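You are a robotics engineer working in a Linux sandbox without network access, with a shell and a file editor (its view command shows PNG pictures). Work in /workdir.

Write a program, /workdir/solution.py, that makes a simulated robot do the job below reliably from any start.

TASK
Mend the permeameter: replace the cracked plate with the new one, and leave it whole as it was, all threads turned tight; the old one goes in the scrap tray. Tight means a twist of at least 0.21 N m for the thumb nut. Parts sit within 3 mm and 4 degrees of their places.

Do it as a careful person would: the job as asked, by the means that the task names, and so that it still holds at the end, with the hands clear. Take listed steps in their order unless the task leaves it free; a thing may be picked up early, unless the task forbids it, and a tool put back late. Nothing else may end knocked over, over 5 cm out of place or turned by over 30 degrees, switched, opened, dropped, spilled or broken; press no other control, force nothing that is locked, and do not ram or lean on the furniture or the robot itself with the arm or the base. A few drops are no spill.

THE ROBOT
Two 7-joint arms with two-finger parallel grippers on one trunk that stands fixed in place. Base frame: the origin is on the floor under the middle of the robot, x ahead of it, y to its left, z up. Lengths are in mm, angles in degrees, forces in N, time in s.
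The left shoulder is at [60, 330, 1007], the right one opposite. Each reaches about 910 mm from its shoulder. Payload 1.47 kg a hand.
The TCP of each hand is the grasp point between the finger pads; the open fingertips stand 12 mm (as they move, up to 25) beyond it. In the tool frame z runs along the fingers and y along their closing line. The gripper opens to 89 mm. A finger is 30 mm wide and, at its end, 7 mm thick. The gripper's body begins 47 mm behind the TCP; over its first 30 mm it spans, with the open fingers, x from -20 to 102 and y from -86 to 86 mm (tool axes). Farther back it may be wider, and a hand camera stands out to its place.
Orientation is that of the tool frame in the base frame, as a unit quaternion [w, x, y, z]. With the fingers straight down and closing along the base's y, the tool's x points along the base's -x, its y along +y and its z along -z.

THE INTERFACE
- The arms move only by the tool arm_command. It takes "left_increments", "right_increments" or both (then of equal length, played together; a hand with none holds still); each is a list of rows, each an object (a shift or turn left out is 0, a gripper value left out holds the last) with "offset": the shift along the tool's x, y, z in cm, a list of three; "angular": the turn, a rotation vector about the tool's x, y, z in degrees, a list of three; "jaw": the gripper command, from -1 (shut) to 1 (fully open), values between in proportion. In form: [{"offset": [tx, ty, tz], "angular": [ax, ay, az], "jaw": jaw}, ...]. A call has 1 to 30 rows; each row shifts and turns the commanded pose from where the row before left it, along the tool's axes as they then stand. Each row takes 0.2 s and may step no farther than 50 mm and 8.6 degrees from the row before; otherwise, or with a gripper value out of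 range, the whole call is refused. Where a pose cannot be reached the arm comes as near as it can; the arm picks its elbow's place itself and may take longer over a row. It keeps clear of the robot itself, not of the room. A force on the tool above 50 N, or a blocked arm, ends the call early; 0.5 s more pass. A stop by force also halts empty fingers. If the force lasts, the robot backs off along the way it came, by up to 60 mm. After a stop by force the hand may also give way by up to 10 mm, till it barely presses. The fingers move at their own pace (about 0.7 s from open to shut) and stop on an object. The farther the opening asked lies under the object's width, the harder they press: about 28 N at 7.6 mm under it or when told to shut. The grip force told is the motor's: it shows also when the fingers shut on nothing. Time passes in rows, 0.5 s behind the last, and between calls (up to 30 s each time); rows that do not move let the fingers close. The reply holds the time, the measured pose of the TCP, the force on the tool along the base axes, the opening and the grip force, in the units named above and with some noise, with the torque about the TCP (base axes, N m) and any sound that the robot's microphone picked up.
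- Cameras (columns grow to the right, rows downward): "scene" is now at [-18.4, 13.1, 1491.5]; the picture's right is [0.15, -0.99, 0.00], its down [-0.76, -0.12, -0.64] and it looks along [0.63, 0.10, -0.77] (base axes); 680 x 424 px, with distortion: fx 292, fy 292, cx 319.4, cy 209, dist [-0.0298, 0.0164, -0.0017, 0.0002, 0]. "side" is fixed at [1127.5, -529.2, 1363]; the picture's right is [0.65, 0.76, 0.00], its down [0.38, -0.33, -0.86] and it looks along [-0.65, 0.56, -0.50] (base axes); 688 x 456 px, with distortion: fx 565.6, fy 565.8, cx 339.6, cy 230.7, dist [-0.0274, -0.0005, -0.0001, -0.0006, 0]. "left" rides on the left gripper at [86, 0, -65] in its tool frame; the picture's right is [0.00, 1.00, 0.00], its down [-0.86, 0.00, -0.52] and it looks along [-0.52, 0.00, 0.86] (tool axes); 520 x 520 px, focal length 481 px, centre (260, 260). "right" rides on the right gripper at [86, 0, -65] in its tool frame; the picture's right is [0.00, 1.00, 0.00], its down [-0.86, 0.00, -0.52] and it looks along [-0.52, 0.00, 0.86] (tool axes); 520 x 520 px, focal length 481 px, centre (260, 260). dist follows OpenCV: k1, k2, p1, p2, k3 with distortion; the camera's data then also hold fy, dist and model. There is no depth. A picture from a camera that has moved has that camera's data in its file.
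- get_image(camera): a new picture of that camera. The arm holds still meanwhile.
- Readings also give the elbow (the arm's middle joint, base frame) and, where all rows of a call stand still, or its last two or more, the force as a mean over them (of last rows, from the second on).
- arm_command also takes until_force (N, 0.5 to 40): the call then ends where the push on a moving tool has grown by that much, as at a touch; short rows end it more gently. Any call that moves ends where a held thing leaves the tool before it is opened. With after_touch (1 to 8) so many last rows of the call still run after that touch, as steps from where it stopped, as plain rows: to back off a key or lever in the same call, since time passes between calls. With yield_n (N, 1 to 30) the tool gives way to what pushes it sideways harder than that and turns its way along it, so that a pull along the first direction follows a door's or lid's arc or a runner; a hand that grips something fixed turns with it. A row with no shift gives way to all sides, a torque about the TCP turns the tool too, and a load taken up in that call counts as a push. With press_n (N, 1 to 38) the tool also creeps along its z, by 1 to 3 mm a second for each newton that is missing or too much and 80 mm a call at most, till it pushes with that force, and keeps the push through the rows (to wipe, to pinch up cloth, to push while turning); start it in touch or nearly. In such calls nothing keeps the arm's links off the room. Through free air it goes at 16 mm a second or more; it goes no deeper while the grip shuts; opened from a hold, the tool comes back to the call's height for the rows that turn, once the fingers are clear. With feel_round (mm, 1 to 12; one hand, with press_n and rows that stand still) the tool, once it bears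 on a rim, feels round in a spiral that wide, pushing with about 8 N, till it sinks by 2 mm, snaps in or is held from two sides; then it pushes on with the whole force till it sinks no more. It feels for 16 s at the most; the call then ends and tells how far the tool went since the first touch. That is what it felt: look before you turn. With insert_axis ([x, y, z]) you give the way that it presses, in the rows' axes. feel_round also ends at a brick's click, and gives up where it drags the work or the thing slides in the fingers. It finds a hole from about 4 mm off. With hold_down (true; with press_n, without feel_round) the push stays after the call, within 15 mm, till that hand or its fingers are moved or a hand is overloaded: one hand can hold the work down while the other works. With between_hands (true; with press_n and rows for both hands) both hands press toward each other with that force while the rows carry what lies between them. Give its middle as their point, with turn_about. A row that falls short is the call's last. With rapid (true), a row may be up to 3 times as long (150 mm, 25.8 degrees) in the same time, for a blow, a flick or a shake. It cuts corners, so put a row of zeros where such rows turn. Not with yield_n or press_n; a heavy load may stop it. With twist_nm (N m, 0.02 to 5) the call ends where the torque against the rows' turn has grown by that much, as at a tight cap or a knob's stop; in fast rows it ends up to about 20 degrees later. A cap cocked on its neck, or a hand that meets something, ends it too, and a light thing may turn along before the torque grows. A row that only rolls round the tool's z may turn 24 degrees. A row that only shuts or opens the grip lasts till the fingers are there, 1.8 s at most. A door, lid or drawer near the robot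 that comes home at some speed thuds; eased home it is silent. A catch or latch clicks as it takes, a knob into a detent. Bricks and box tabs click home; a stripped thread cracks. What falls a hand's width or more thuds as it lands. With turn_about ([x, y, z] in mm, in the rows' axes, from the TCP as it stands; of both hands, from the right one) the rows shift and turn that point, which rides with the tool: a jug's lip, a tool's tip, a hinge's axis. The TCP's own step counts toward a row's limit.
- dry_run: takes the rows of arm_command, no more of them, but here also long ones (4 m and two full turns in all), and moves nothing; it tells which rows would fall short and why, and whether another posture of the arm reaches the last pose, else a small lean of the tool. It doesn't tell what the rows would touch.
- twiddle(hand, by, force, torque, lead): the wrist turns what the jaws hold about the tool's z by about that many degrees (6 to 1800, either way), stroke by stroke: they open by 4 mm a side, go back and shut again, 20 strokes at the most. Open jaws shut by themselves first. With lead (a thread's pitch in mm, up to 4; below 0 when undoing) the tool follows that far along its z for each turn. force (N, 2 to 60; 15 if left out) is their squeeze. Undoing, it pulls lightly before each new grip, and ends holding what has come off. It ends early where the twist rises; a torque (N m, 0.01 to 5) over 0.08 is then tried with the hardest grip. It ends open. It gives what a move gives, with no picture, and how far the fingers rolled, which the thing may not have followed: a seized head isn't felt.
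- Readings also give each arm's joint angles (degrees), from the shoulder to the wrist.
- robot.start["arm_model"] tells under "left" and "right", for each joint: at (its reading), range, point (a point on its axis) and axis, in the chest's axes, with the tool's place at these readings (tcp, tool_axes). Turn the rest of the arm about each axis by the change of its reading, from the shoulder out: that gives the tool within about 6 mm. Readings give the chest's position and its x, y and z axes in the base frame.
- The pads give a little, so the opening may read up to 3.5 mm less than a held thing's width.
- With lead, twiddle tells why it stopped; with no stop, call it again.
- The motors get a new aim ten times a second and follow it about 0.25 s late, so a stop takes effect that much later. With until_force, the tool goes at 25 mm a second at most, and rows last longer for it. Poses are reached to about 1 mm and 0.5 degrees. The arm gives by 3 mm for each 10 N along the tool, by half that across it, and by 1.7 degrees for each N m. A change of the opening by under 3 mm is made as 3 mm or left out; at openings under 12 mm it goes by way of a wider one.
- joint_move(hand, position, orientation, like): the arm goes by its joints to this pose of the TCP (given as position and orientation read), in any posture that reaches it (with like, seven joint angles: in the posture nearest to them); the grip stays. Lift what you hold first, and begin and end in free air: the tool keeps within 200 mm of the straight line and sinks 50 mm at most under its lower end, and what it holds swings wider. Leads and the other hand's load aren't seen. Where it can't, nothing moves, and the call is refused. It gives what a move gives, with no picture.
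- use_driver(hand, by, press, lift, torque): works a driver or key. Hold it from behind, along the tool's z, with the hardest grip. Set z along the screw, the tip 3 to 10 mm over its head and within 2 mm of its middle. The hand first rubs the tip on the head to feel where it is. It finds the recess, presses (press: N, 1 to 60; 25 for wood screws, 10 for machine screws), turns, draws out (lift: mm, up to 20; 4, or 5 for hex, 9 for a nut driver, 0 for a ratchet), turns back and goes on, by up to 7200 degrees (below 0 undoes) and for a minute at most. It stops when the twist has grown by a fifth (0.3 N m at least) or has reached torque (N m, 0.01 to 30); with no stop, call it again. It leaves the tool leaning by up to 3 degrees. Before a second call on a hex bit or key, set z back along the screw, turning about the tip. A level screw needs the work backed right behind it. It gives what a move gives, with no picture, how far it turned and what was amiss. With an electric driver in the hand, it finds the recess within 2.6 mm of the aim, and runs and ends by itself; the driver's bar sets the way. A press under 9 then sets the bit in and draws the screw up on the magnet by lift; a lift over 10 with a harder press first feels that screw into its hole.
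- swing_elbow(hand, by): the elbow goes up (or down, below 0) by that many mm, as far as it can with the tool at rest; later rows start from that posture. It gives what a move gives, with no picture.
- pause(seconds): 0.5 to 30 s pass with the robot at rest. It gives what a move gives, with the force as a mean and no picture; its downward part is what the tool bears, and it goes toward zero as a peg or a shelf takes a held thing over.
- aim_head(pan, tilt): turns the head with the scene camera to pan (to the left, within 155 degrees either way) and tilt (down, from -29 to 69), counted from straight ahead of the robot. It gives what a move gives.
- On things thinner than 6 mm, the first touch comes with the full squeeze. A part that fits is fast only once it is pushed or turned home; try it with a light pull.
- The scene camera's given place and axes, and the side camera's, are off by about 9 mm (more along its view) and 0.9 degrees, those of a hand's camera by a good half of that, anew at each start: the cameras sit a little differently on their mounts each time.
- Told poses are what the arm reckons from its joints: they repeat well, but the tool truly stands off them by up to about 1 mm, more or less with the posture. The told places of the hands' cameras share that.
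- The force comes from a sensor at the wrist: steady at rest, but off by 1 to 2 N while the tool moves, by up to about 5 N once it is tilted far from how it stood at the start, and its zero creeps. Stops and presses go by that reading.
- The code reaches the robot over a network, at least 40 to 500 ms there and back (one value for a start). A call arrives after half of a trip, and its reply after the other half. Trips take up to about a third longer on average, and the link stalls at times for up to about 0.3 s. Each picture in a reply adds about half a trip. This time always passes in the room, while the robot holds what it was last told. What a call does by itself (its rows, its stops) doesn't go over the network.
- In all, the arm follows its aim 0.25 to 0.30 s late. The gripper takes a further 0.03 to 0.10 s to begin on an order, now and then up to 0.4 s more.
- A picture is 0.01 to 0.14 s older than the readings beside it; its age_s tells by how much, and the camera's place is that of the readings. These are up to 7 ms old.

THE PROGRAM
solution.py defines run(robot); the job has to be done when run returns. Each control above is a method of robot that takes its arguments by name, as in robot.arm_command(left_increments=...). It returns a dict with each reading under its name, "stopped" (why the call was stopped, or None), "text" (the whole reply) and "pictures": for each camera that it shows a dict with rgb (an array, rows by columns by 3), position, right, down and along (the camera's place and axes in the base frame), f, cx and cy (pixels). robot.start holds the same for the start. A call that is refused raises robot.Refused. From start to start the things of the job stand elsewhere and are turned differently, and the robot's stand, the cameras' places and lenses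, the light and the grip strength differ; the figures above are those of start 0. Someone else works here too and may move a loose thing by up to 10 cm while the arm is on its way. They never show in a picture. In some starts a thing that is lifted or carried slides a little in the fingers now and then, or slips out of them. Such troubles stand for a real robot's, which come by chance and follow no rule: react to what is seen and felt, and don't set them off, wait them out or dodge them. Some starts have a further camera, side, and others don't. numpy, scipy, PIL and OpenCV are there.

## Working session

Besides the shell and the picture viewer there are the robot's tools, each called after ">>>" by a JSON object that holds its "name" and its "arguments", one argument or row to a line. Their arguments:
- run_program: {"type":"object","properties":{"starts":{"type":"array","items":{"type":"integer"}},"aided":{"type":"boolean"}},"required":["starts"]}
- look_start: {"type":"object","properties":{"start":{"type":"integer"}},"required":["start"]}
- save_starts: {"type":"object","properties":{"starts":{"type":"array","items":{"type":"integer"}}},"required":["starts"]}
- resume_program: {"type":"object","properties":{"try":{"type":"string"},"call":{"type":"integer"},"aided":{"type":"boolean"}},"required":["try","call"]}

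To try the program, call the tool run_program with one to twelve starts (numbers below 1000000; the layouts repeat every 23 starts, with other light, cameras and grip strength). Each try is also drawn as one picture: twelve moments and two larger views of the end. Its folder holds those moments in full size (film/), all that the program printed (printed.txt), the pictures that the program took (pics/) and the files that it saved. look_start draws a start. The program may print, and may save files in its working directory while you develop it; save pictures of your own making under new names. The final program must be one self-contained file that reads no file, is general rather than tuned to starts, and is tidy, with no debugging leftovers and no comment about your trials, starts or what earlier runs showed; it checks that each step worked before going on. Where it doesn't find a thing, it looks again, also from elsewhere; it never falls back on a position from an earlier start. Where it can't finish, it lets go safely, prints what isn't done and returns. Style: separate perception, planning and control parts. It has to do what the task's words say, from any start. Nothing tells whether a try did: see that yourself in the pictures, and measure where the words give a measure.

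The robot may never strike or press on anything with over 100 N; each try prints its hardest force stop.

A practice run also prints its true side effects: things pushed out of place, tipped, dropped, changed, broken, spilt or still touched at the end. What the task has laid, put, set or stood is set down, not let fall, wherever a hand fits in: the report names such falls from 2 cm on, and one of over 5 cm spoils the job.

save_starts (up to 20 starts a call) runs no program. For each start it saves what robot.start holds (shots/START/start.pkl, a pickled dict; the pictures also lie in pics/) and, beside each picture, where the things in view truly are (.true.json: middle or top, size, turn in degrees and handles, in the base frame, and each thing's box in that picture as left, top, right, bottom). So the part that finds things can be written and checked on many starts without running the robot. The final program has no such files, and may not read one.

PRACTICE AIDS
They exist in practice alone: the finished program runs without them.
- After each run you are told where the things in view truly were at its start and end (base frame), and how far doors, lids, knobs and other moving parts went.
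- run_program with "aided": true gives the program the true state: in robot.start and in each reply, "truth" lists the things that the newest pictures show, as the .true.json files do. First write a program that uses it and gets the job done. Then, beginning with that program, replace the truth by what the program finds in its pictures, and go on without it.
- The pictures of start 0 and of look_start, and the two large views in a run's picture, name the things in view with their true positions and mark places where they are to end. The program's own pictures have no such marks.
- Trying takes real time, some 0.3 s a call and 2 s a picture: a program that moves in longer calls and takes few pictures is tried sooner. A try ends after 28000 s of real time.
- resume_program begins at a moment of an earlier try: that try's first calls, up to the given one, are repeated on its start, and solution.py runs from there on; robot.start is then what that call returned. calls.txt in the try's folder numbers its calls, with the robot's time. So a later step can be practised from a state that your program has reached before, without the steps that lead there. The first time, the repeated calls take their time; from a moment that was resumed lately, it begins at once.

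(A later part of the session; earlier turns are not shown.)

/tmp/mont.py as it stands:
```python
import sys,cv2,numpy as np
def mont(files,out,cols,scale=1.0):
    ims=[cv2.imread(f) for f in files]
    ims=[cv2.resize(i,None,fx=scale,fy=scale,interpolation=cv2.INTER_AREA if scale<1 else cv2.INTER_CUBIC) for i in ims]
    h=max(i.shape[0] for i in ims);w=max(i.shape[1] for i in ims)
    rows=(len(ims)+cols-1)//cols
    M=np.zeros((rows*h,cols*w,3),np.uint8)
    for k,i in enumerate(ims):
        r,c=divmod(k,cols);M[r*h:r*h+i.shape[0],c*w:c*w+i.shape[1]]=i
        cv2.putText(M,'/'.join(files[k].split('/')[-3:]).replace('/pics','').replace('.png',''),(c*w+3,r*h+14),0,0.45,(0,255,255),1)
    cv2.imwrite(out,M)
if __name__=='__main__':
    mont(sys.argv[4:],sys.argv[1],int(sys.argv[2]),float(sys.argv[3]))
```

View /workdir/view/a.png

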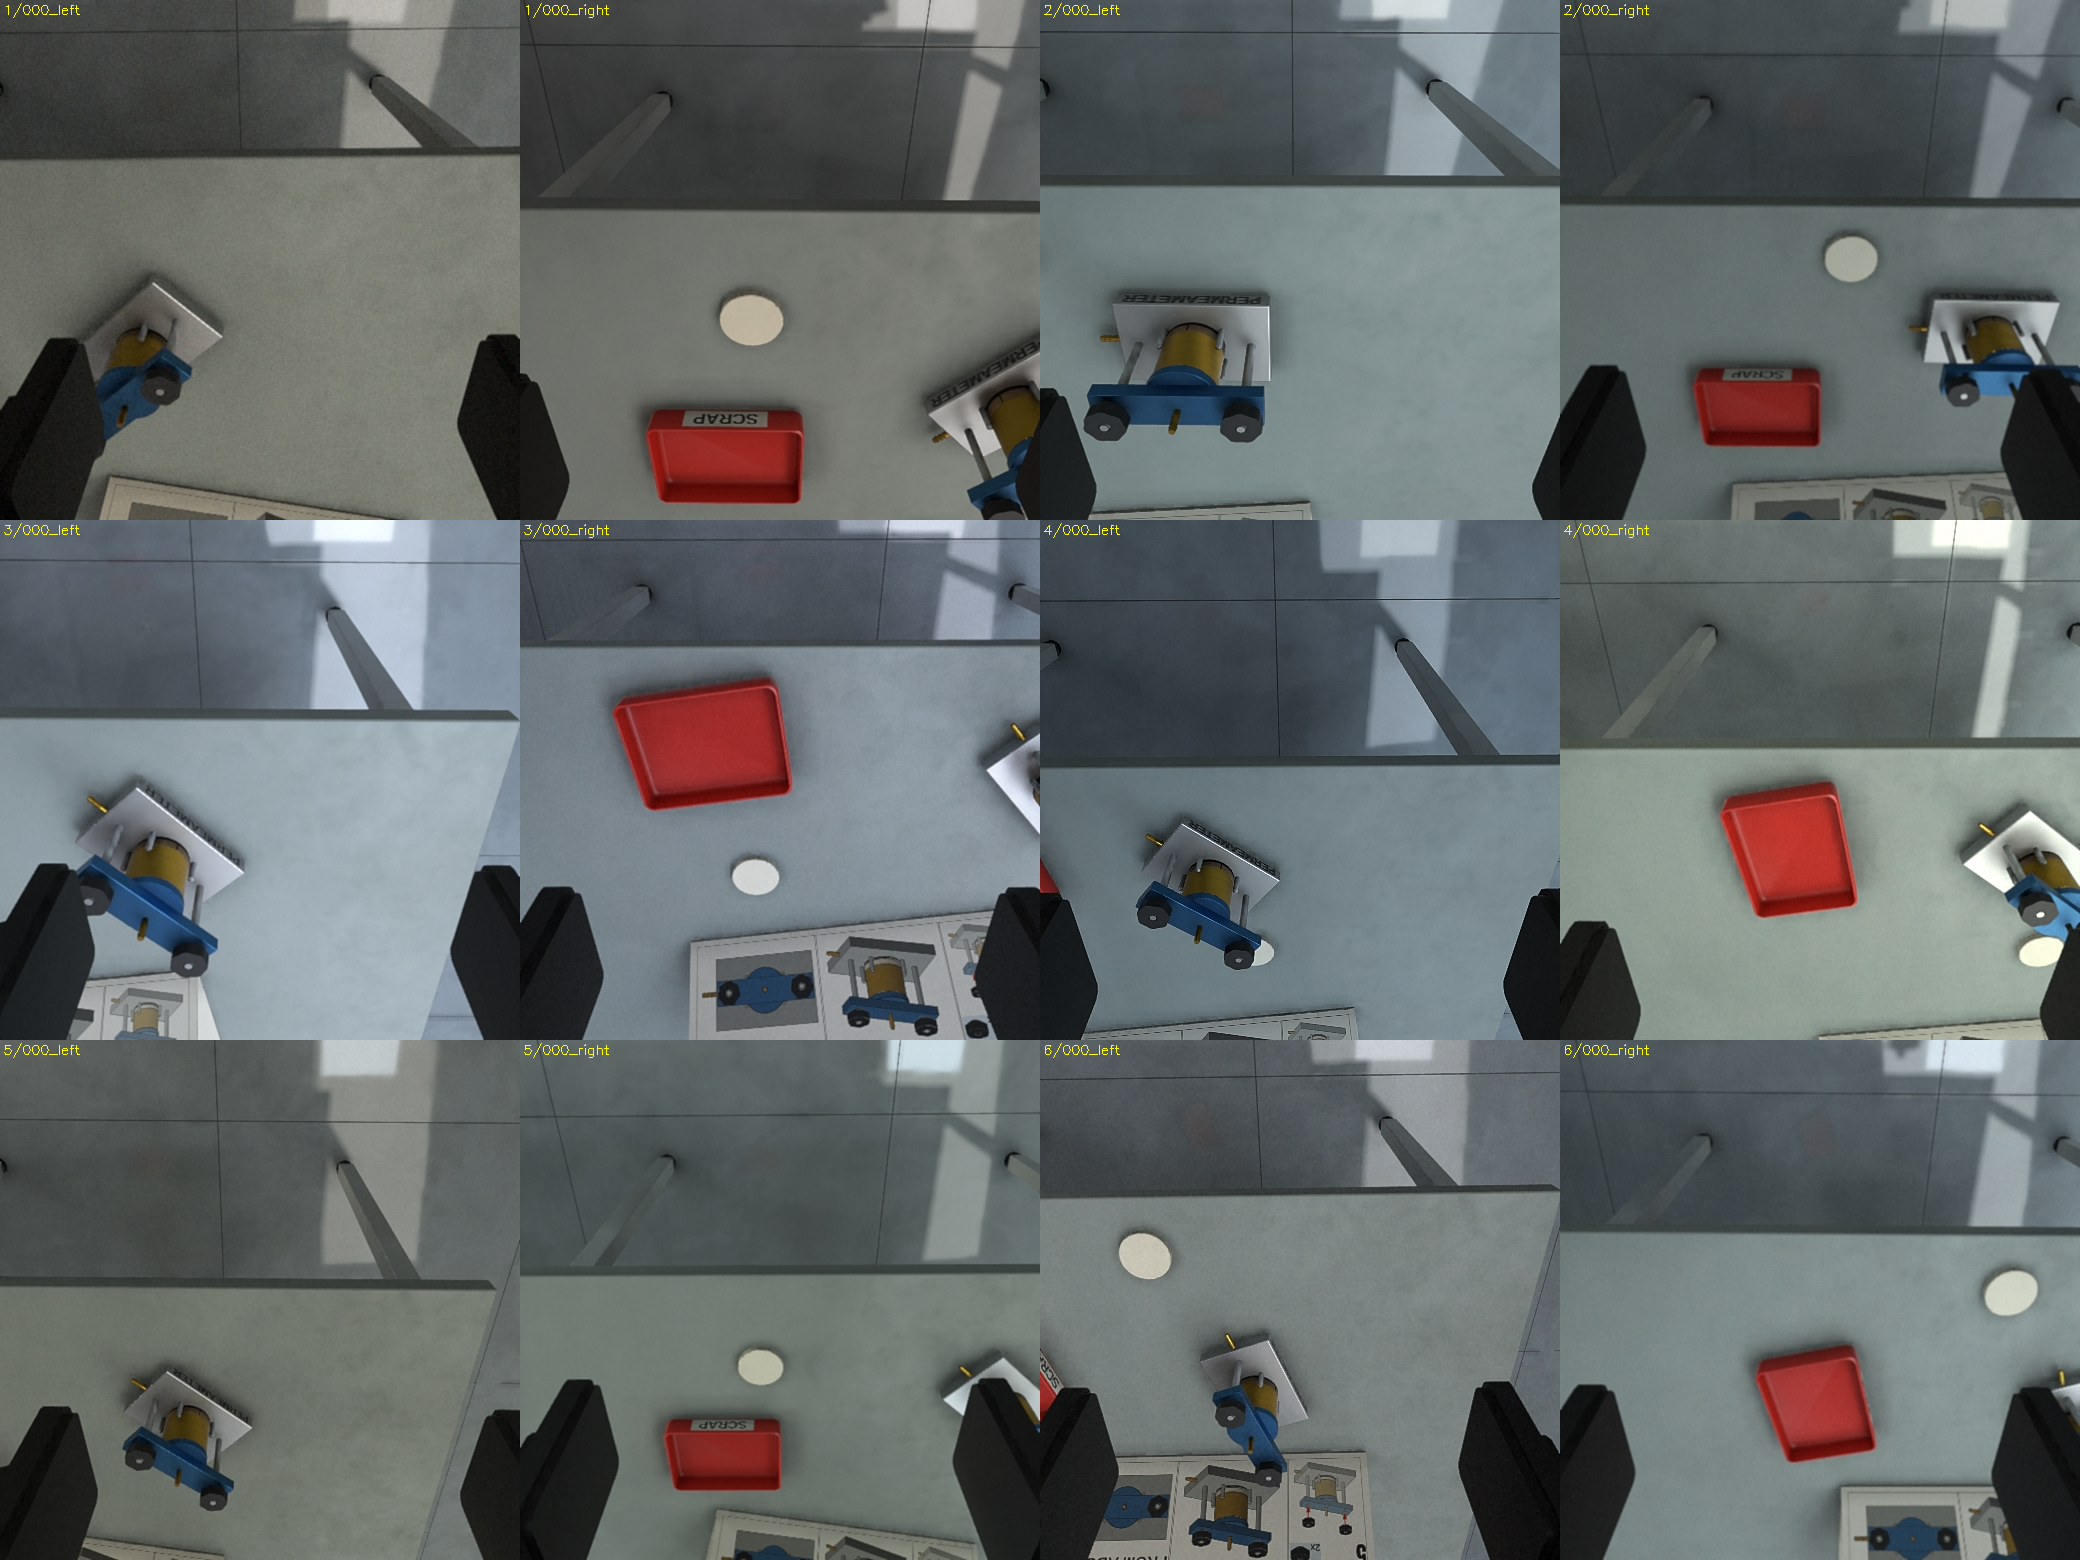

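```bash
mkdir -p /workdir/dev; cd /workdir/dev; cat > base.py <<'E'
import numpy as np, cv2, pickle, time
from scipy.spatial.transform import Rotation as Rot

def quat2R(q):
    return Rot.from_quat([q[1],q[2],q[3],q[0]]).as_matrix()
def R2quat(R):
    q=Rot.from_matrix(R).as_quat(); return [float(q[3]),float(q[0]),float(q[1]),float(q[2])]
DOWN=np.diag([-1.,1.,-1.])
def down(yaw,pitch=0):
    return Rot.from_euler('z',yaw,degrees=True).as_matrix()@DOWN@Rot.from_euler('y',pitch,degrees=True).as_matrix()

class Arm:
    def __init__(s,robot,hand):
        s.r=robot;s.h=hand;s.last=robot.start;s.n=0
    def take(s,rep,verbose=False):
        s.last=rep
        if verbose: print(rep['text'])
        return rep
    @property
    def p(s): return np.array(s.last[s.h+'_position'],float)
    @property
    def R(s): return quat2R(s.last[s.h+'_orientation'])
    @property
    def F(s): return np.array(s.last[s.h+'_wrist_force'],float)
    @property
    def w(s): return s.last[s.h+'_grip_width']
    def rows(s,p,R,step=40,turn=8,jaw=None,p0=None,R0=None):
        p0=s.p if p0 is None else p0;R0=s.R if R0 is None else R0
        p=np.array(p,float)
        rv=Rot.from_matrix(R0.T@R).as_rotvec()
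        n=max(1,int(np.ceil(max(np.linalg.norm(p-p0)/step,np.degrees(np.linalg.norm(rv))/turn))))
        out=[];Rk=R0
        for k in range(n):
            row={'offset':[float(v) for v in Rk.T@(p-p0)/n/10],'angular':[float(v) for v in np.degrees(rv)/n]}
            if jaw is not None: row['jaw']=jaw
            out.append(row);Rk=Rk@Rot.from_rotvec(rv/n).as_matrix()
        return out
    def cmd(s,rows,verbose=False,**k):
        t=time.time()
        rep=s.take(s.r.arm_command(**{s.h+'_increments':rows},**k),verbose)
        return rep
    def go(s,p,R=None,step=40,turn=8,jaw=None,verbose=False,**k):
        R=s.R if R is None else R
        rows=s.rows(p,R,step,turn,jaw)
        while rows:
            rep=s.cmd(rows[:30],verbose,**k);rows=rows[30:]
            if rep['stopped']: break
        print('go',s.h,np.round(p,1),'->',s.p,'err',np.round(s.p-p,1),'rot',round(np.degrees(Rot.from_matrix(R.T@s.R).magnitude()),2),'F',s.F,'w',s.w,'stop',rep['stopped'],'t',rep['clock'],'pics',list(rep.get('pictures',{})))
        return rep
    def jaw(s,w,verbose=False):
        rep=s.cmd([{'jaw':float(np.clip(w/89*2-1,-1,1))}],verbose)
        print('jaw',w,'->',s.w,'gf',rep[s.h+'_gripper_force'],'F',s.F,'p',s.p,rep['stopped'])
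        return rep
    def pic(s,name=None,cam=None):
        cam=cam or s.h
        rep=s.take(s.r.get_image(camera=cam))
        pic=dict(rep['pictures'][cam]);pic['tcp']=s.p;pic['R']=s.R;pic['truth']=rep.get('truth');pic['w']=s.w
        if name: pickle.dump(pic,open(name+'.pkl','wb'))
        return pic
    def look(s,target,dist,yaw,elev,name=None):
        """camera looks at target from given yaw, elevation"""
        R=down(yaw,-(58.8-elev))
        along=R@np.array([-0.518,0,0.855])
        cam=np.array(target)-dist*along
        s.go(cam-R@np.array([86,0,-65]),R)
        return s.pic(name)
def thing(rep,name):
    return [t for t in rep['truth'] if t['name']==name]
E
cat > e1.py <<'E'
def run(robot):
    print(robot.start.keys()); print(robot.start['truth'])
    L=Arm(robot,'left');Rr=Arm(robot,'right')
    c=np.array([636,90,795.])
    Rr.go([380,-300,1100],down(0),verbose=True)
    L.last=Rr.last
    L.go([500,90,1000],down(0))
    L.look(c,260,0,59,'a0')
    L.look(c,230,0,35,'a1')
    L.look(c,230,-60,40,'a2')
    L.look(c,230,-90,59,'a3')
    L.look(c+[0,0,40],200,0,88,'a4')
    L.look([1000,30,880],330,0,30,'a5')
    L.look([1000,130,930],230,0,30,'a6')
    L.look([1000,-30,930],230,0,30,'a7')
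    L.look([950,130,820],230,0,40,'a8')
    print(L.last['text'])
E
cat base.py e1.py > ../solution.py
```

```text
(no output)
```

>>> {"name": "run_program", "arguments": {
  "starts": [2],
  "aided": true
}}

```text
start 2: the program crashed; ended at 5 s after 4 calls; force stops 0; side effects: none; picture: runs/003_start2/film.png
truly, at the start (base frame, mm): cell base middle [636.0, 80.0, 795.0], turned -91.0 degrees; new plate middle [547.0, -64.0, 744.0], turned -99.0 degrees; brass soil ring middle [636.0, 90.0, 791.0], turned -91.0 degrees; cell head middle [636.0, 90.0, 832.0], turned -91.0 degrees; thumb nut middle [637.0, 140.0, 841.0], turned -91.0 degrees; thumb nut middle [635.0, 40.0, 841.0], turned -91.0 degrees; cracked plate middle [636.0, 90.0, 766.0], turned -91.0 degrees; scrap top [760.0, -170.0, 744.0], turned -90.0 degrees
truly, at the end (base frame, mm): cell base middle [636.0, 80.0, 795.0], turned -91.0 degrees; new plate middle [547.0, -64.0, 744.0], turned -99.0 degrees; brass soil ring middle [636.0, 90.0, 791.0], turned -91.0 degrees; cell head middle [636.0, 90.0, 832.0], turned -91.0 degrees; thumb nut middle [637.0, 140.0, 841.0], turned -91.0 degrees; thumb nut middle [635.0, 40.0, 841.0], turned -91.0 degrees; cracked plate middle [636.0, 90.0, 766.0], turned -91.0 degrees; scrap top [760.0, -170.0, 744.0], turned -90.0 degrees; scrap tray middle [760.0, -170.0, 754.0], turned -90.0 degrees; cell leaflet middle [1009.0, -5.0, 873.0], turned -85.0 degrees
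e': [637.0, 140.0, 841.0], 'size': [32.0, 32.0, 16.0], 'yaw': -91.0, 'tilt': 0, 'foot_top_z': [833.0, 849.0]}, {'name': 'thumb nut', 'centre': [635.0, 40.0, 841.0], 'size': [32.0, 32.0, 16.0], 'yaw': -91.0, 'tilt': 0, 'foot_top_z': [833.0, 849.0]}, {'name': 'cracked plate', 'centre': [636.0, 90.0, 766.0], 'size': [54.0, 54.0, 9.0], 'yaw': -91.0, 'tilt': 0, 'foot_top_z': [762.0, 771.0]}, {'name': 'scrap', 'top': [760.0, -170.0, 744.0], 'size': [144.0, 109.0], 'yaw': -90.0}]
clock: 1.9
left_position: [423.4, 184.9, 1037.7]
left_orientation: [0.001, -0.001, 1.0, -0.001]
left_wrist_force: [0.0, -0.1, 0.1]
left_moment: [0.01, -0.01, 0.0]
left_grip_width: 88.8
left_gripper_force: 0.0
left_joint angles: [66.5, -22.5, -37.8, 122.4, -13.9, 76.0, -145.6]
left_elbow: [60.0, 410.0, 1293.9]
right_position: [379.9, -300.5, 1099.7]
right_orientation: [-0.001, -0.001, 1.0, 0.002]
right_wrist_force: [0.0, 0.1, -0.2]
right_moment: [0.0, 0.0, 0.0]
right_grip_width: 88.8
right_gripper_force: 0.1
right_joint angles: [37.3, -33.3, -22.5, 122.6, -11.9, 88.7, -161.6]
right_elbow: [-23.9, -418.9, 1278.0]
right joints allow a turn about the tool's z of: [360.0, -80.0]
chest position: [-0.1, 0.0, 1007.0]
chest axes: [[1.0, 0.0, -0.0001], [0.0, 1.0, -0.0001], [0.0001, 0.0001, 1.0]]
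head pan, tilt: [-8.6, 48.6]
go right [ 380 -300 1100] -> [ 379.9 -300.5 1099.7] err [-0.1 -0.5 -0.3] rot 0.28 F [ 0.   0.1 -0.2] w 88.8 stop None t 1.9 pics []
go left [ 500   90 1000] -> [ 499.6   89.6 1000.4] err [-0.4 -0.4  0.4] rot 0.16 F [ 0.1 -0.1  0.1] w 88.8 stop None t 3.4 pics []
go left [587.9  90.  952.5] -> [588.   90.4 952. ] err [ 0.1  0.4 -0.5] rot 0.12 F [-0.1  0.1  0.5] w 88.8 stop None t 4.8 pics []
Traceback (most recent call last):
  File "solution.py", line 76, in run
    L.look(c,260,0,59,'a0')
    ~~~~~~^^^^^^^^^^^^^^^^^
  File "solution.py", line 66, in look
    return s.pic(name)
           ~~~~~^^^^^^
  File "solution.py", line 57, in pic
    pic=dict(rep['pictures'][cam]);pic['tcp']=s.p;pic['R']=s.R;pic['truth']=rep.get('truth');pic['w']=s.w
                                              ^^^
  File "solution.py", line 20, in p
    def p(s): return np.array(s.last[s.h+'_position'],float)
                              ~~~~~~^^^^^^^^^^^^^^^^^
KeyError: 'left_position'
```

```bash
cd /workdir/dev; sed -i 's/rep=s.take(s.r.get_image(camera=cam))/rep=s.r.get_image(camera=cam)/' base.py; sed -i "s/^    print(robot.start.keys.*/    print(robot.get_image(camera='left')['text'])/" e1.py; cat base.py e1.py > ../solution.py
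```

```text
(no output)
```

>>> {"name": "run_program", "arguments": {
  "starts": [2],
  "aided": true
}}

```text
start 2: the program ran to its end; ended at 27 s after 21 calls; force stops 0; side effects: none; picture: runs/004_start2/film.png
truly, at the start (base frame, mm): cell base middle [636.0, 80.0, 795.0], turned -91.0 degrees; new plate middle [547.0, -64.0, 744.0], turned -99.0 degrees; brass soil ring middle [636.0, 90.0, 791.0], turned -91.0 degrees; cell head middle [636.0, 90.0, 832.0], turned -91.0 degrees; thumb nut middle [637.0, 140.0, 841.0], turned -91.0 degrees; thumb nut middle [635.0, 40.0, 841.0], turned -91.0 degrees; cracked plate middle [636.0, 90.0, 766.0], turned -91.0 degrees; scrap top [760.0, -170.0, 744.0], turned -90.0 degrees
truly, at the end (base frame, mm): cell base middle [636.0, 80.0, 795.0], turned -91.0 degrees; new plate middle [547.0, -64.0, 744.0], turned -99.0 degrees; brass soil ring middle [636.0, 90.0, 791.0], turned -91.0 degrees; cell head middle [636.0, 90.0, 832.0], turned -91.0 degrees; thumb nut middle [637.0, 140.0, 841.0], turned -91.0 degrees; thumb nut middle [635.0, 40.0, 841.0], turned -91.0 degrees; cracked plate middle [636.0, 90.0, 766.0], turned -91.0 degrees; scrap top [760.0, -170.0, 744.0], turned -90.0 degrees; cell leaflet middle [1009.0, -5.0, 873.0], turned -85.0 degrees; scrap tray middle [760.0, -170.0, 754.0], turned -90.0 degrees
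01, 1.0, -0.0001], [0.0001, 0.0001, 1.0]]
head pan, tilt: [-8.6, 48.6]
go right [ 380 -300 1100] -> [ 380.1 -300.6 1099.7] err [ 0.1 -0.6 -0.3] rot 0.26 F [0.5 0.3 0.2] w 88.8 stop None t 2.2 pics []
go left [ 500   90 1000] -> [ 500.3   89.3 1000.3] err [ 0.3 -0.7  0.3] rot 0.11 F [-0.2  0.7  0.2] w 88.8 stop None t 3.8 pics []
go left [587.9  90.  952.5] -> [587.1  90.8 952.8] err [-0.8  0.8  0.3] rot 0.12 F [-0.4  0.  -0.5] w 88.8 stop None t 5.9 pics []
go left [552.6  90.  902.1] -> [552.7  90.  901.5] err [ 0.1  0.  -0.6] rot 0.37 F [-0.3  0.2  0.3] w 88.8 stop None t 8.5 pics []
go left [599.1 153.9 908.9] -> [594.  147.3 908.4] err [-5.1 -6.6 -0.5] rot 5.17 F [-0.3  0.  -0.2] w 88.8 stop None t 13.9 pics []
go left [636.  122.7 926.8] -> [595.7 145.1 908.2] err [-40.3  22.4 -18.6] rot 38.54 F [-0.1 -0.3 -0.2] w 88.8 stop None t 15.2 pics []
go left [672.3  90.  936.1] -> [650.8 108.9 928.5] err [-21.5  18.9  -7.6] rot 21.01 F [-0.1 -0.1  0. ] w 88.8 stop None t 18.9 pics []
go left [ 821.    30.  1029.4] -> [704.8  82.7 961.4] err [-116.2   52.7  -68. ] rot 31.37 F [ 0.  -0.1  0.1] w 88.8 stop None t 21.3 pics []
go left [ 907.5  130.  1029.4] -> [713.3  85.5 964.1] err [-194.2  -44.5  -65.3] rot 29.36 F [-0.2 -0.2  0.1] w 88.8 stop None t 22.6 pics []
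go left [ 907.5  -30.  1029.4] -> [715.1  84.  965.8] err [-192.4  114.   -63.6] rot 28.83 F [-0.3 -0.1 -0.3] w 88.8 stop None t 24.0 pics []
go left [876.2 130.  933.9] -> [733.8  90.7 961.3] err [-142.4  -39.3   27.4] rot 16.56 F [-0.4  0.3  0. ] w 88.8 stop None t 26.1 pics []
clock: 26.1
left_position: [733.8, 90.7, 961.3]
left_orientation: [0.042, 0.077, 0.996, -0.01]
left_wrist_force: [-0.4, 0.3, 0.0]
left_moment: [-0.04, -0.06, 0.0]
left_grip_width: 88.8
left_gripper_force: 0.0
left_joint angles: [9.4, 68.6, 66.5, 21.5, -61.7, 96.8, -159.5]
left_elbow: [328.9, 237.1, 1094.1]
left hand out of reach, approached as far as the arm can: row 1 (row 1: the arm is stretched; short by 13.0 mm and 1.0 degrees)
right_position: [379.9, -300.2, 1099.9]
right_orientation: [0.0, -0.001, 1.0, 0.001]
right_wrist_force: [-0.4, -0.1, 0.3]
right_moment: [0.01, -0.05, 0.0]
right_grip_width: 88.8
right_gripper_force: 0.0
right_joint angles: [37.3, -33.3, -22.4, 122.6, -12.0, 88.7, -161.5]
right_elbow: [-24.1, -419.0, 1279.0]
left joints allow a turn about the tool's z of: [10.0, -350.0]
chest position: [-0.2, -0.1, 1007.0]
chest axes: [[1.0, 0.0, 0.0], [0.0, 1.0, 0.0], [0.0, 0.0, 1.0]]
head pan, tilt: [-8.6, 48.6]
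```

```bash
cd /workdir; ls runs/004_start2 runs/004_start2/pics; head -c 1500 runs/004_start2/printed.txt; cat runs/004_start2/calls.txt; python3 /tmp/mont.py view/a.png 3 1.3 $(ls runs/004_start2/pics/*_left.png | tail -9)
```

```text
runs/004_start2:
a0.pkl
a1.pkl
a2.pkl
a3.pkl
a4.pkl
a5.pkl
a6.pkl
a7.pkl
a8.pkl
calls.txt
film
film.png
pics
printed.txt
solution.py

runs/004_start2/pics:
000_left.json
000_left.png
000_right.json
000_right.png
000_scene.json
000_scene.png
000_side.json
000_side.png
001_left.json
001_left.png
006_left.json
006_left.png
008_left.json
008_left.png
011_left.json
011_left.png
013_left.json
013_left.png
016_left.json
016_left.png
018_left.json
018_left.png
020_left.json
020_left.png
023_left.json
023_left.png
025_left.json
025_left.png
taken
clock: 2.2
left_position: [423.4, 184.9, 1037.7]
left_orientation: [0.001, -0.001, 1.0, -0.001]
left_wrist_force: [0.2, 0.2, -0.3]
left_moment: [-0.02, 0.02, 0.0]
left_grip_width: 88.8
left_gripper_force: 0.0
left_joint angles: [66.5, -22.5, -37.8, 122.4, -13.9, 76.0, -145.6]
left_elbow: [60.0, 410.0, 1293.9]
right_position: [380.1, -300.6, 1099.7]
right_orientation: [0.0, -0.001, 1.0, 0.002]
right_wrist_force: [0.5, 0.3, 0.2]
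right_moment: [-0.02, 0.08, 0.0]
right_grip_width: 88.8
right_gripper_force: 0.1
right_joint angles: [37.3, -33.3, -22.5, 122.6, -11.9, 88.6, -161.7]
right_elbow: [-23.9, -418.9, 1278.0]
right joints allow a turn about the tool's z of: [360.0, -80.0]
chest position: [-0.2, 0.0, 1007.0]
chest axes: [[1.0, -0.0001, -0.0001], [0.0001, 1.0, -0.0001], [0.0001, 0.0001, 1.0]]
head pan, tilt: [-8.6, 48.6]
go right [ 380 -300 1100] -> [ 380.1 -300.6 1099.7] err [ 0.1 -0.6 -0.3] rot 0.26 F [0.5 0.3 0.2] w 88.8 stop None t 2.2 pics []
go left [ 500   90 1000] -> [ 500.3   89.3 1000.3] err [ 0.3 -0.7  0.3] rot 0.11 F [-0.2  0.7  0.2] w 88.8 stop None t 3.8 pics []
go left [587.9  90.  952.5] -> [587.1  90.8 952.8] err [-0.8  0.8  0.3] rot 0.12 F [-0.4  0.  -0.5] w 88.8 stop None t 5.9 pics []
go left [552.6  90.  902.1] -> [552.7  90.  901.5] err [ 0.1  0.  -0.6] rot 0.37 F [-0.3  0.2  0.3] w 88.8 stop None t 8.5 pics []
go left [599.1 153.9 908.9] -> [594.  147.3 908.4] err [-5.1 -6.6 -0.5] rot 5.17 F [-0.3  0.  -0.2] w 88.8 stop None t 13.9 pics []
go left 1 0.2 s get_image
2 2.2 s arm_command
3 3.8 s arm_command
4 5.9 s arm_command
5 6.1 s get_image
6 8.5 s arm_command
7 8.8 s get_image
8 13.9 s arm_command
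9 14.1 s get_image
10 15.2 s arm_command
11 15.4 s get_image
12 18.9 s arm_command
13 19.1 s get_image
14 21.3 s arm_command
15 21.5 s get_image
16 22.6 s arm_command
17 22.9 s get_image
18 24.0 s arm_command
19 24.2 s get_image
20 26.1 s arm_command
21 26.3 s get_image
```

View /workdir/view/a.png

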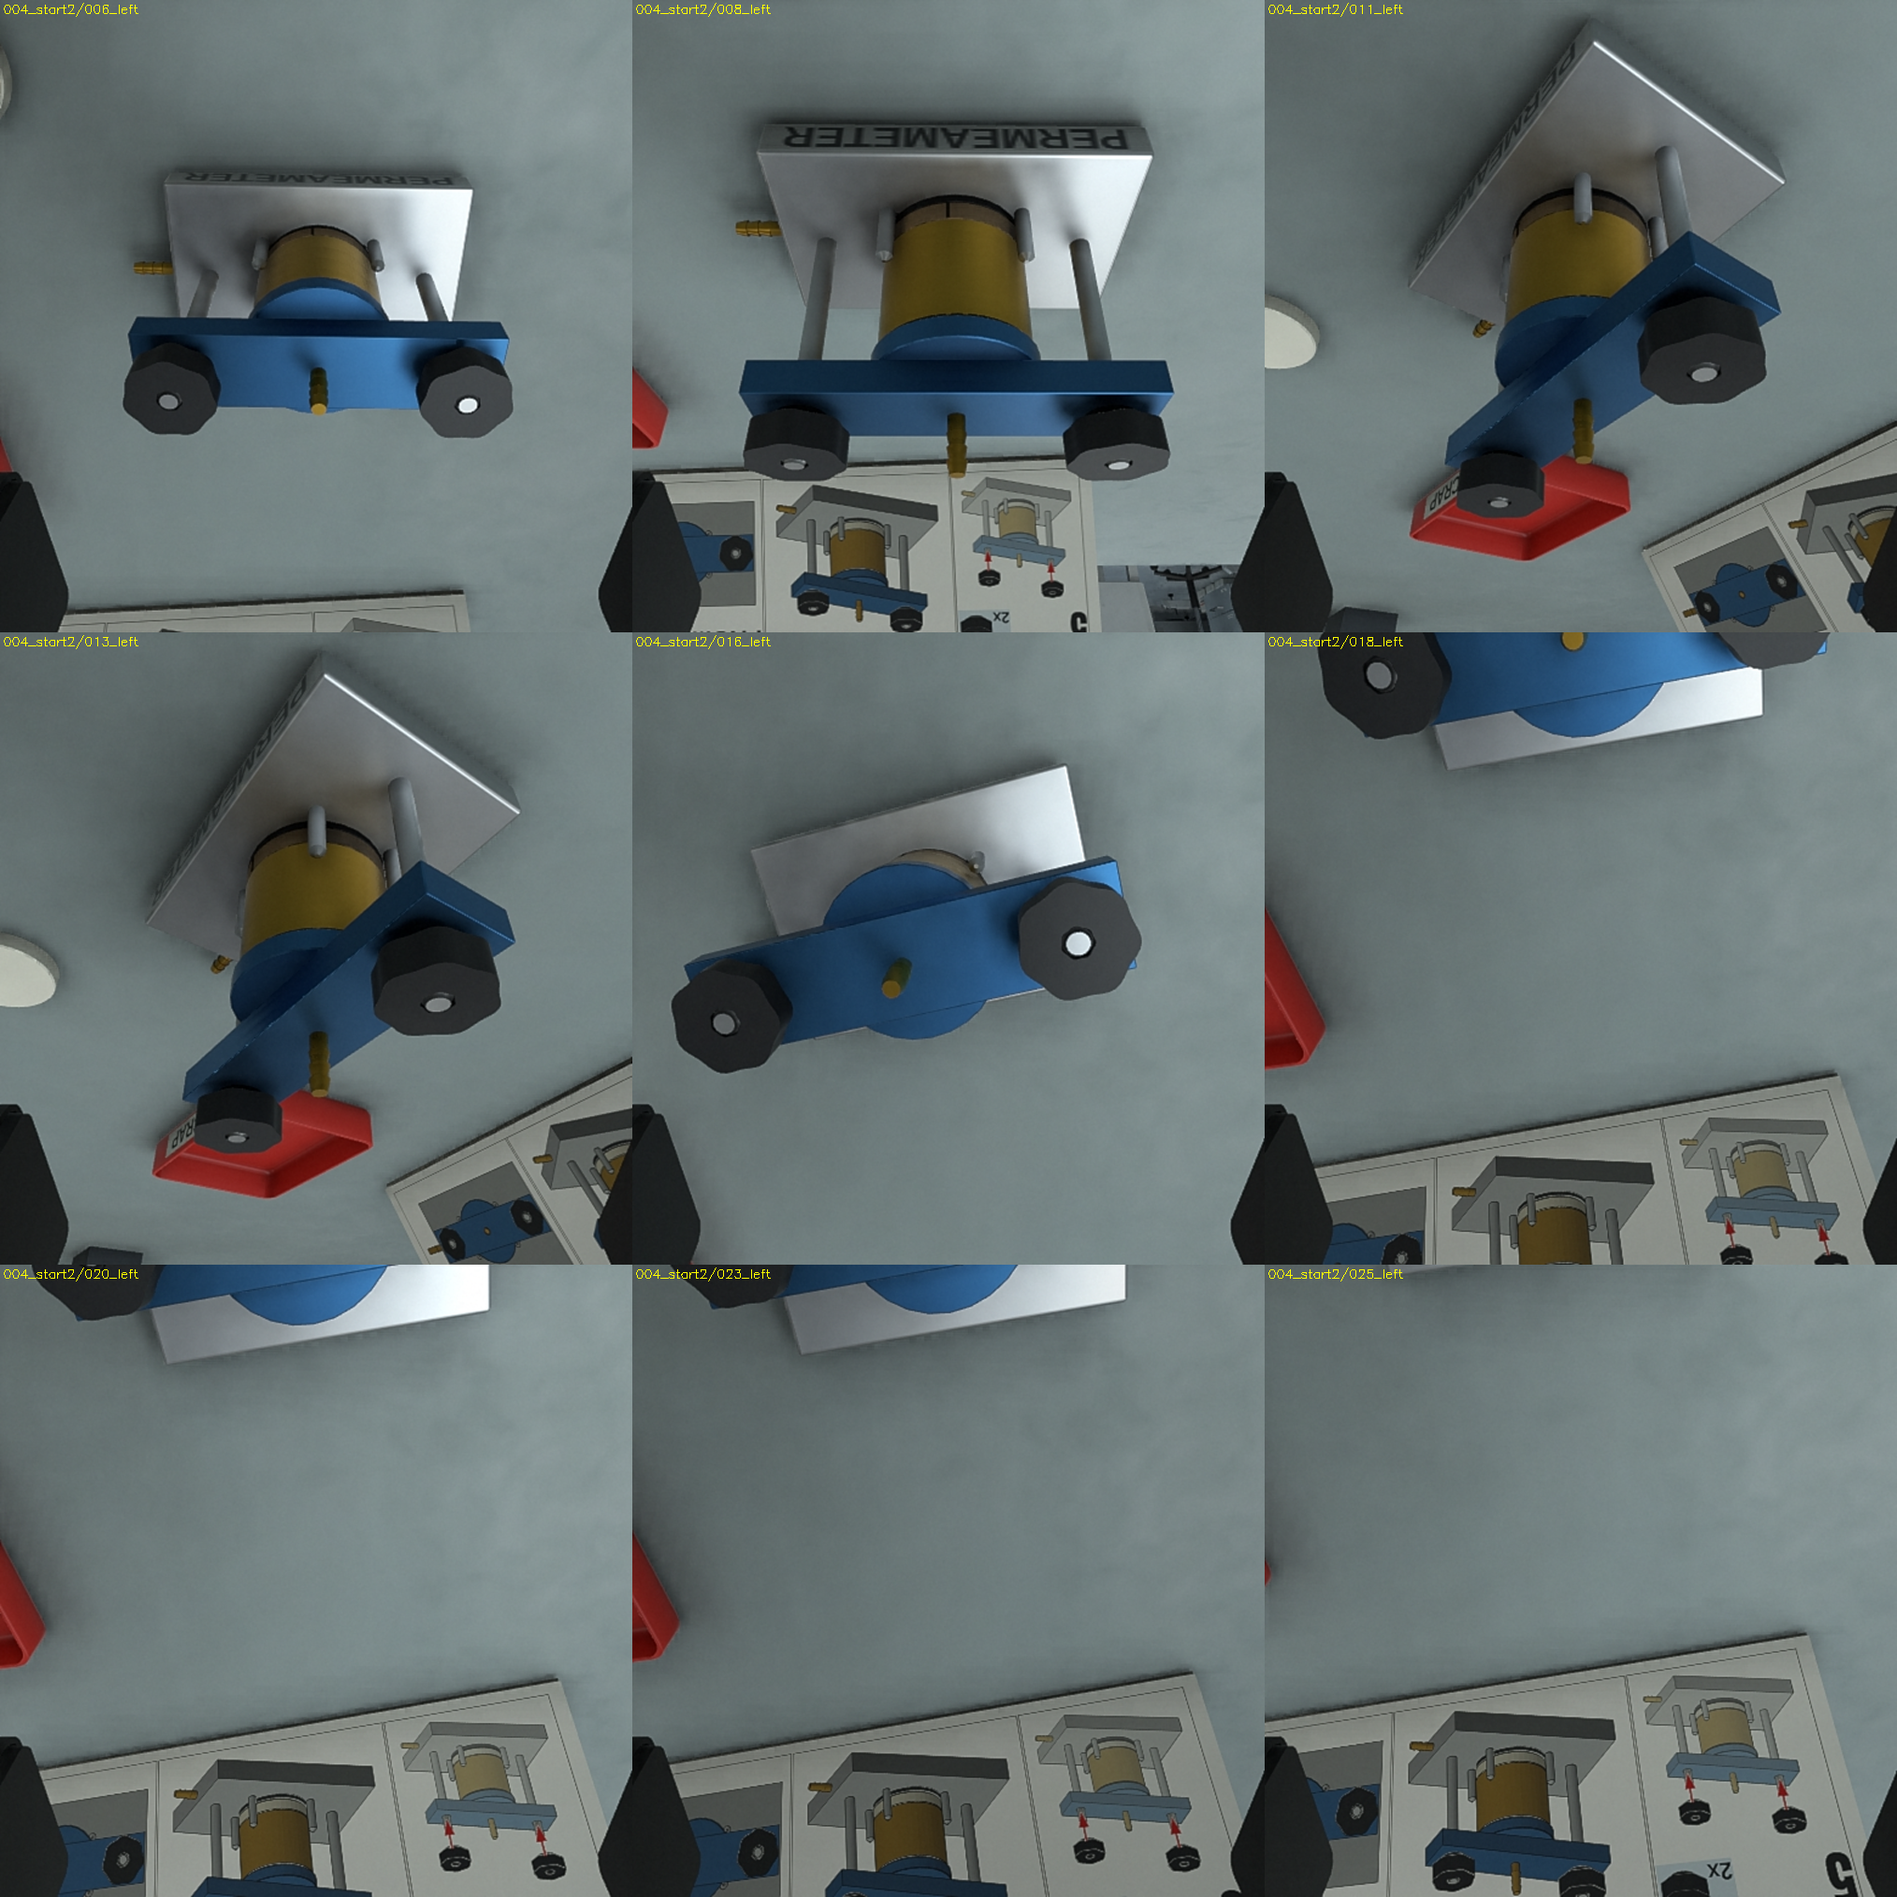

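```bash
cd /workdir; cat > /tmp/k.py <<'E'
import pickle,numpy as np
for s in (0,2,7):
  d=pickle.load(open(f'shots/{s}/start.pkl','rb'))
  for h in ('left','right'):
    m=d['arm_model'][h];P=np.array(m['point']);t=np.array(m['tcp'])
    print(h,np.linalg.norm(P[3]-P[1]),np.linalg.norm(P[4]-P[3]),np.linalg.norm((P[4]-t)[:2]),(P[4]-t)[2])
import sys;sys.path.insert(0,'dev')
from base import *
for s in range(12):
  d=pickle.load(open(f'shots/{s}/start.pkl','rb'))
  for h in ('left','right'):
    R=quat2R(d[h+'_orientation']);p=d['pictures'][h]
    print(s,h,np.round(R.T@(p['position']-d[h+'_position']),1),np.round(R.T@p['along'],3),np.round(R.T@p['right'],3),p['f'],p['cx'],p['cy'],p['rgb'].shape,p.get('dist'))
E
python3 /tmp/k.py; python3 - <<'E'
import cv2
a=cv2.imread('/workdir/shots/3/pics/000_side.png')[0:190,120:340]
b=cv2.imread('/workdir/shots/9/pics/000_side.png')[130:400,460:688]
c=cv2.imread('/workdir/shots/6/pics/000_side.png')[70:340,460:688]
import numpy as np
o=np.hstack([cv2.resize(x,(700,800),interpolation=cv2.INTER_CUBIC) for x in (a,b,c)])
cv2.imwrite('/workdir/view/a.png',np.clip(255*(o/255.)**0.6,0,255).astype(np.uint8))
E
```

```text
left 297.62410856649365 351.1640784590588 75.81721440411798 246.9
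right 297.6875207327307 351.1436315811523 75.98223476576615 246.8
left 297.6367920805491 351.1691615162129 76.61024735634261 246.60000000000002
right 297.66696155267215 351.1740736443965 75.48099098448559 246.89999999999998
left 297.6357841389372 351.1536558260501 76.15569578173385 246.7
right 297.66817095551215 351.21072022362864 75.90052700739307 246.9
0 left [ 85.3  -0.4 -65.1] [-0.52  -0.001  0.854] [-0.001  1.     0.001] 480.8 260.0 260.0 (520, 520, 3) None
0 right [ 85.9  -0.1 -64.6] [-0.519 -0.001  0.855] [-0.001  1.     0.001] 480.8 260.0 260.0 (520, 520, 3) None
1 left [ 86.3  -0.1 -64.3] [-0.517  0.002  0.856] [ 0.001  1.    -0.002] 480.8 260.0 260.0 (520, 520, 3) None
1 right [ 85.9  -0.4 -64.7] [-0.516  0.002  0.856] [ 0.001  1.    -0.002] 480.8 260.0 260.0 (520, 520, 3) None
2 left [ 87.    0.  -65.2] [-0.516 -0.001  0.857] [-0.  1.  0.] 480.8 260.0 260.0 (520, 520, 3) None
2 right [ 86.3   0.  -64.7] [-0.517 -0.     0.856] [-0.  1. -0.] 480.8 260.0 260.0 (520, 520, 3) None
3 left [ 85.7   0.1 -65. ] [-0.518  0.001  0.856] [ 0.002  1.    -0.   ] 480.8 260.0 260.0 (520, 520, 3) None
3 right [ 86.4  -0.4 -64.8] [-0.518  0.001  0.855] [ 0.002  1.    -0.   ] 480.8 260.0 260.0 (520, 520, 3) None
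4 left [ 86.4   1.3 -65. ] [-0.518 -0.001  0.855] [-0.     1.     0.001] 480.8 260.0 260.0 (520, 520, 3) None
4 right [ 86.1   0.4 -64.6] [-0.518 -0.     0.856] [-0.  1.  0.] 480.8 260.0 260.0 (520, 520, 3) None
5 left [ 86.5  -0.8 -64.9] [-0.517 -0.     0.856] [-0.001  1.    -0.   ] 480.8 260.0 260.0 (520, 520, 3) None
5 right [ 85.5   0.  -62.8] [-0.517  0.     0.856] [-0.001  1.    -0.001] 480.8 260.0 260.0 (520, 520, 3) None
6 left [ 86.7  -0.2 -65.2] [-0.517 -0.001  0.856] [-0.001  1.     0.001] 480.8 260.0 260.0 (520, 520, 3) None
6 right [ 86.5   0.3 -64.4] [-0.517 -0.001  0.856] [-0.002  1.     0.   ] 480.8 260.0 260.0 (520, 520, 3) None
7 left [ 86.8  -0.9 -65.2] [-0.517  0.     0.856] [-0.001  1.    -0.001] 480.8 260.0 260.0 (520, 520, 3) None
7 right [ 86.8  -0.2 -64.1] [-0.518 -0.     0.856] [-0.  1.  0.] 480.8 260.0 260.0 (520, 520, 3) None
8 left [ 86.9   0.4 -65. ] [-0.518  0.001  0.855] [-0.     1.    -0.001] 480.8 260.0 260.0 (520, 520, 3) None
8 right [ 86.5   0.1 -64.3] [-0.519  0.002  0.855] [ 0.001  1.    -0.002] 480.8 260.0 260.0 (520, 520, 3) None
9 left [ 85.8   0.9 -64.9] [-0.517  0.001  0.856] [ 0.001  1.    -0.001] 480.8 260.0 260.0 (520, 520, 3) None
9 right [ 86.1   0.4 -64.4] [-0.518  0.     0.855] [ 0.  1. -0.] 480.8 260.0 260.0 (520, 520, 3) None
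10 left [ 85.4  -0.4 -65.2] [-0.518 -0.     0.856] [-0.  1.  0.] 480.8 260.0 260.0 (520, 520, 3) None
10 right [ 85.9  -0.5 -64.8] [-0.518 -0.     0.856] [0.001 1.    0.001] 480.8 260.0 260.0 (520, 520, 3) None
11 left [ 85.4  -0.7 -65.2] [-0.517 -0.001  0.856] [-0.     1.     0.001] 480.8 260.0 260.0 (520, 520, 3) None
11 right [ 85.9  -0.5 -64.5] [-0.516 -0.     0.856] [-0.  1.  0.] 480.8 260.0 260.0 (520, 520, 3) None
```

View /workdir/view/a.png

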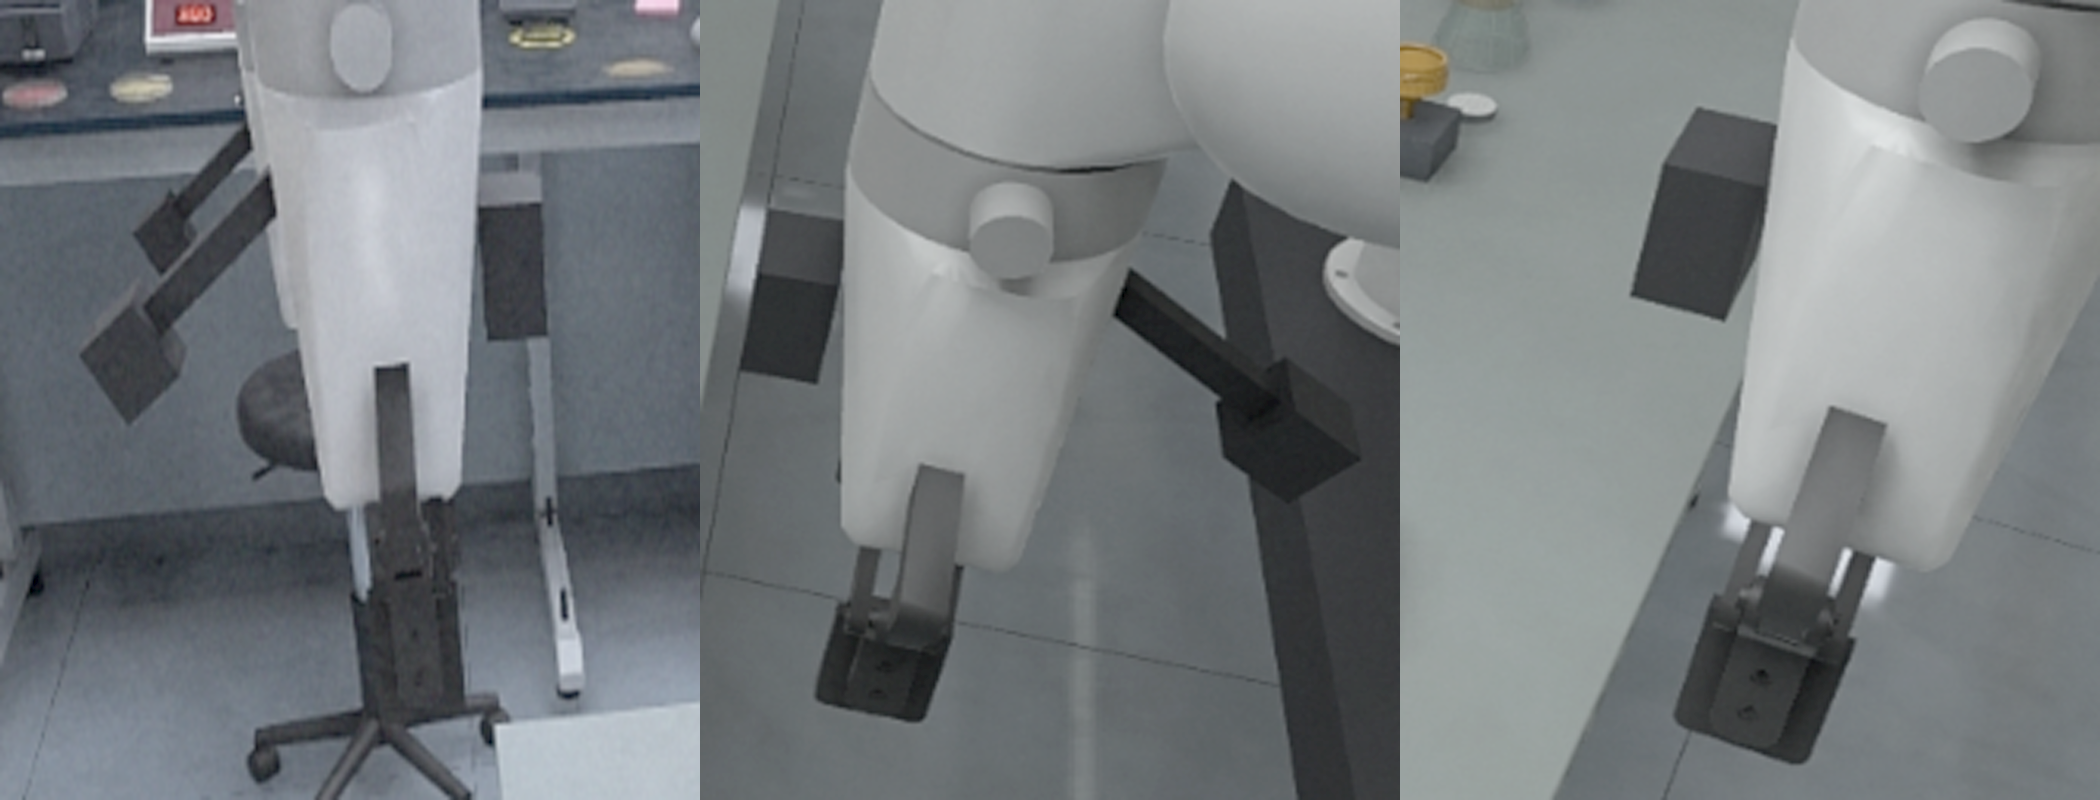

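```bash
cd /workdir/dev; cat > e2.py <<'E'
def run(robot):
    L=Arm(robot,'left');Rr=Arm(robot,'right')
    Rr.go([380,-300,1100],down(0))
    L.last=Rr.last
    L.go([560,260,1000],down(89))
    for w in (89,70,54,32,10):
        L.jaw(w)
        L.go([560,260,775],down(89))
        L.go([560,260,745],down(89),step=2,until_force=2)
        print(robot.pause(seconds=0.5)['text'][:200])
        L.go([560,260,775],down(89))
        L.pic('t%d'%w)
    L.jaw(50)
    L.go([560,260,920],down(89))
    L.go([637,140,920],down(150))
    L.pic('n0')
    L.go([637,140,861],down(150),step=10,until_force=5)
    L.pic('n1')
    L.jaw(20,True)
    L.pic('n2')
    t=time.time()
    rep=L.take(robot.twiddle(hand='left',by=-360,force=30,lead=-1.25,torque=1.0))
    print(rep['text'],time.time()-t)
    print({k:v for k,v in rep.items() if k!='text'})
    L.pic('n3')
E
cat base.py e2.py > ../solution.py
```

```text
(no output)
```

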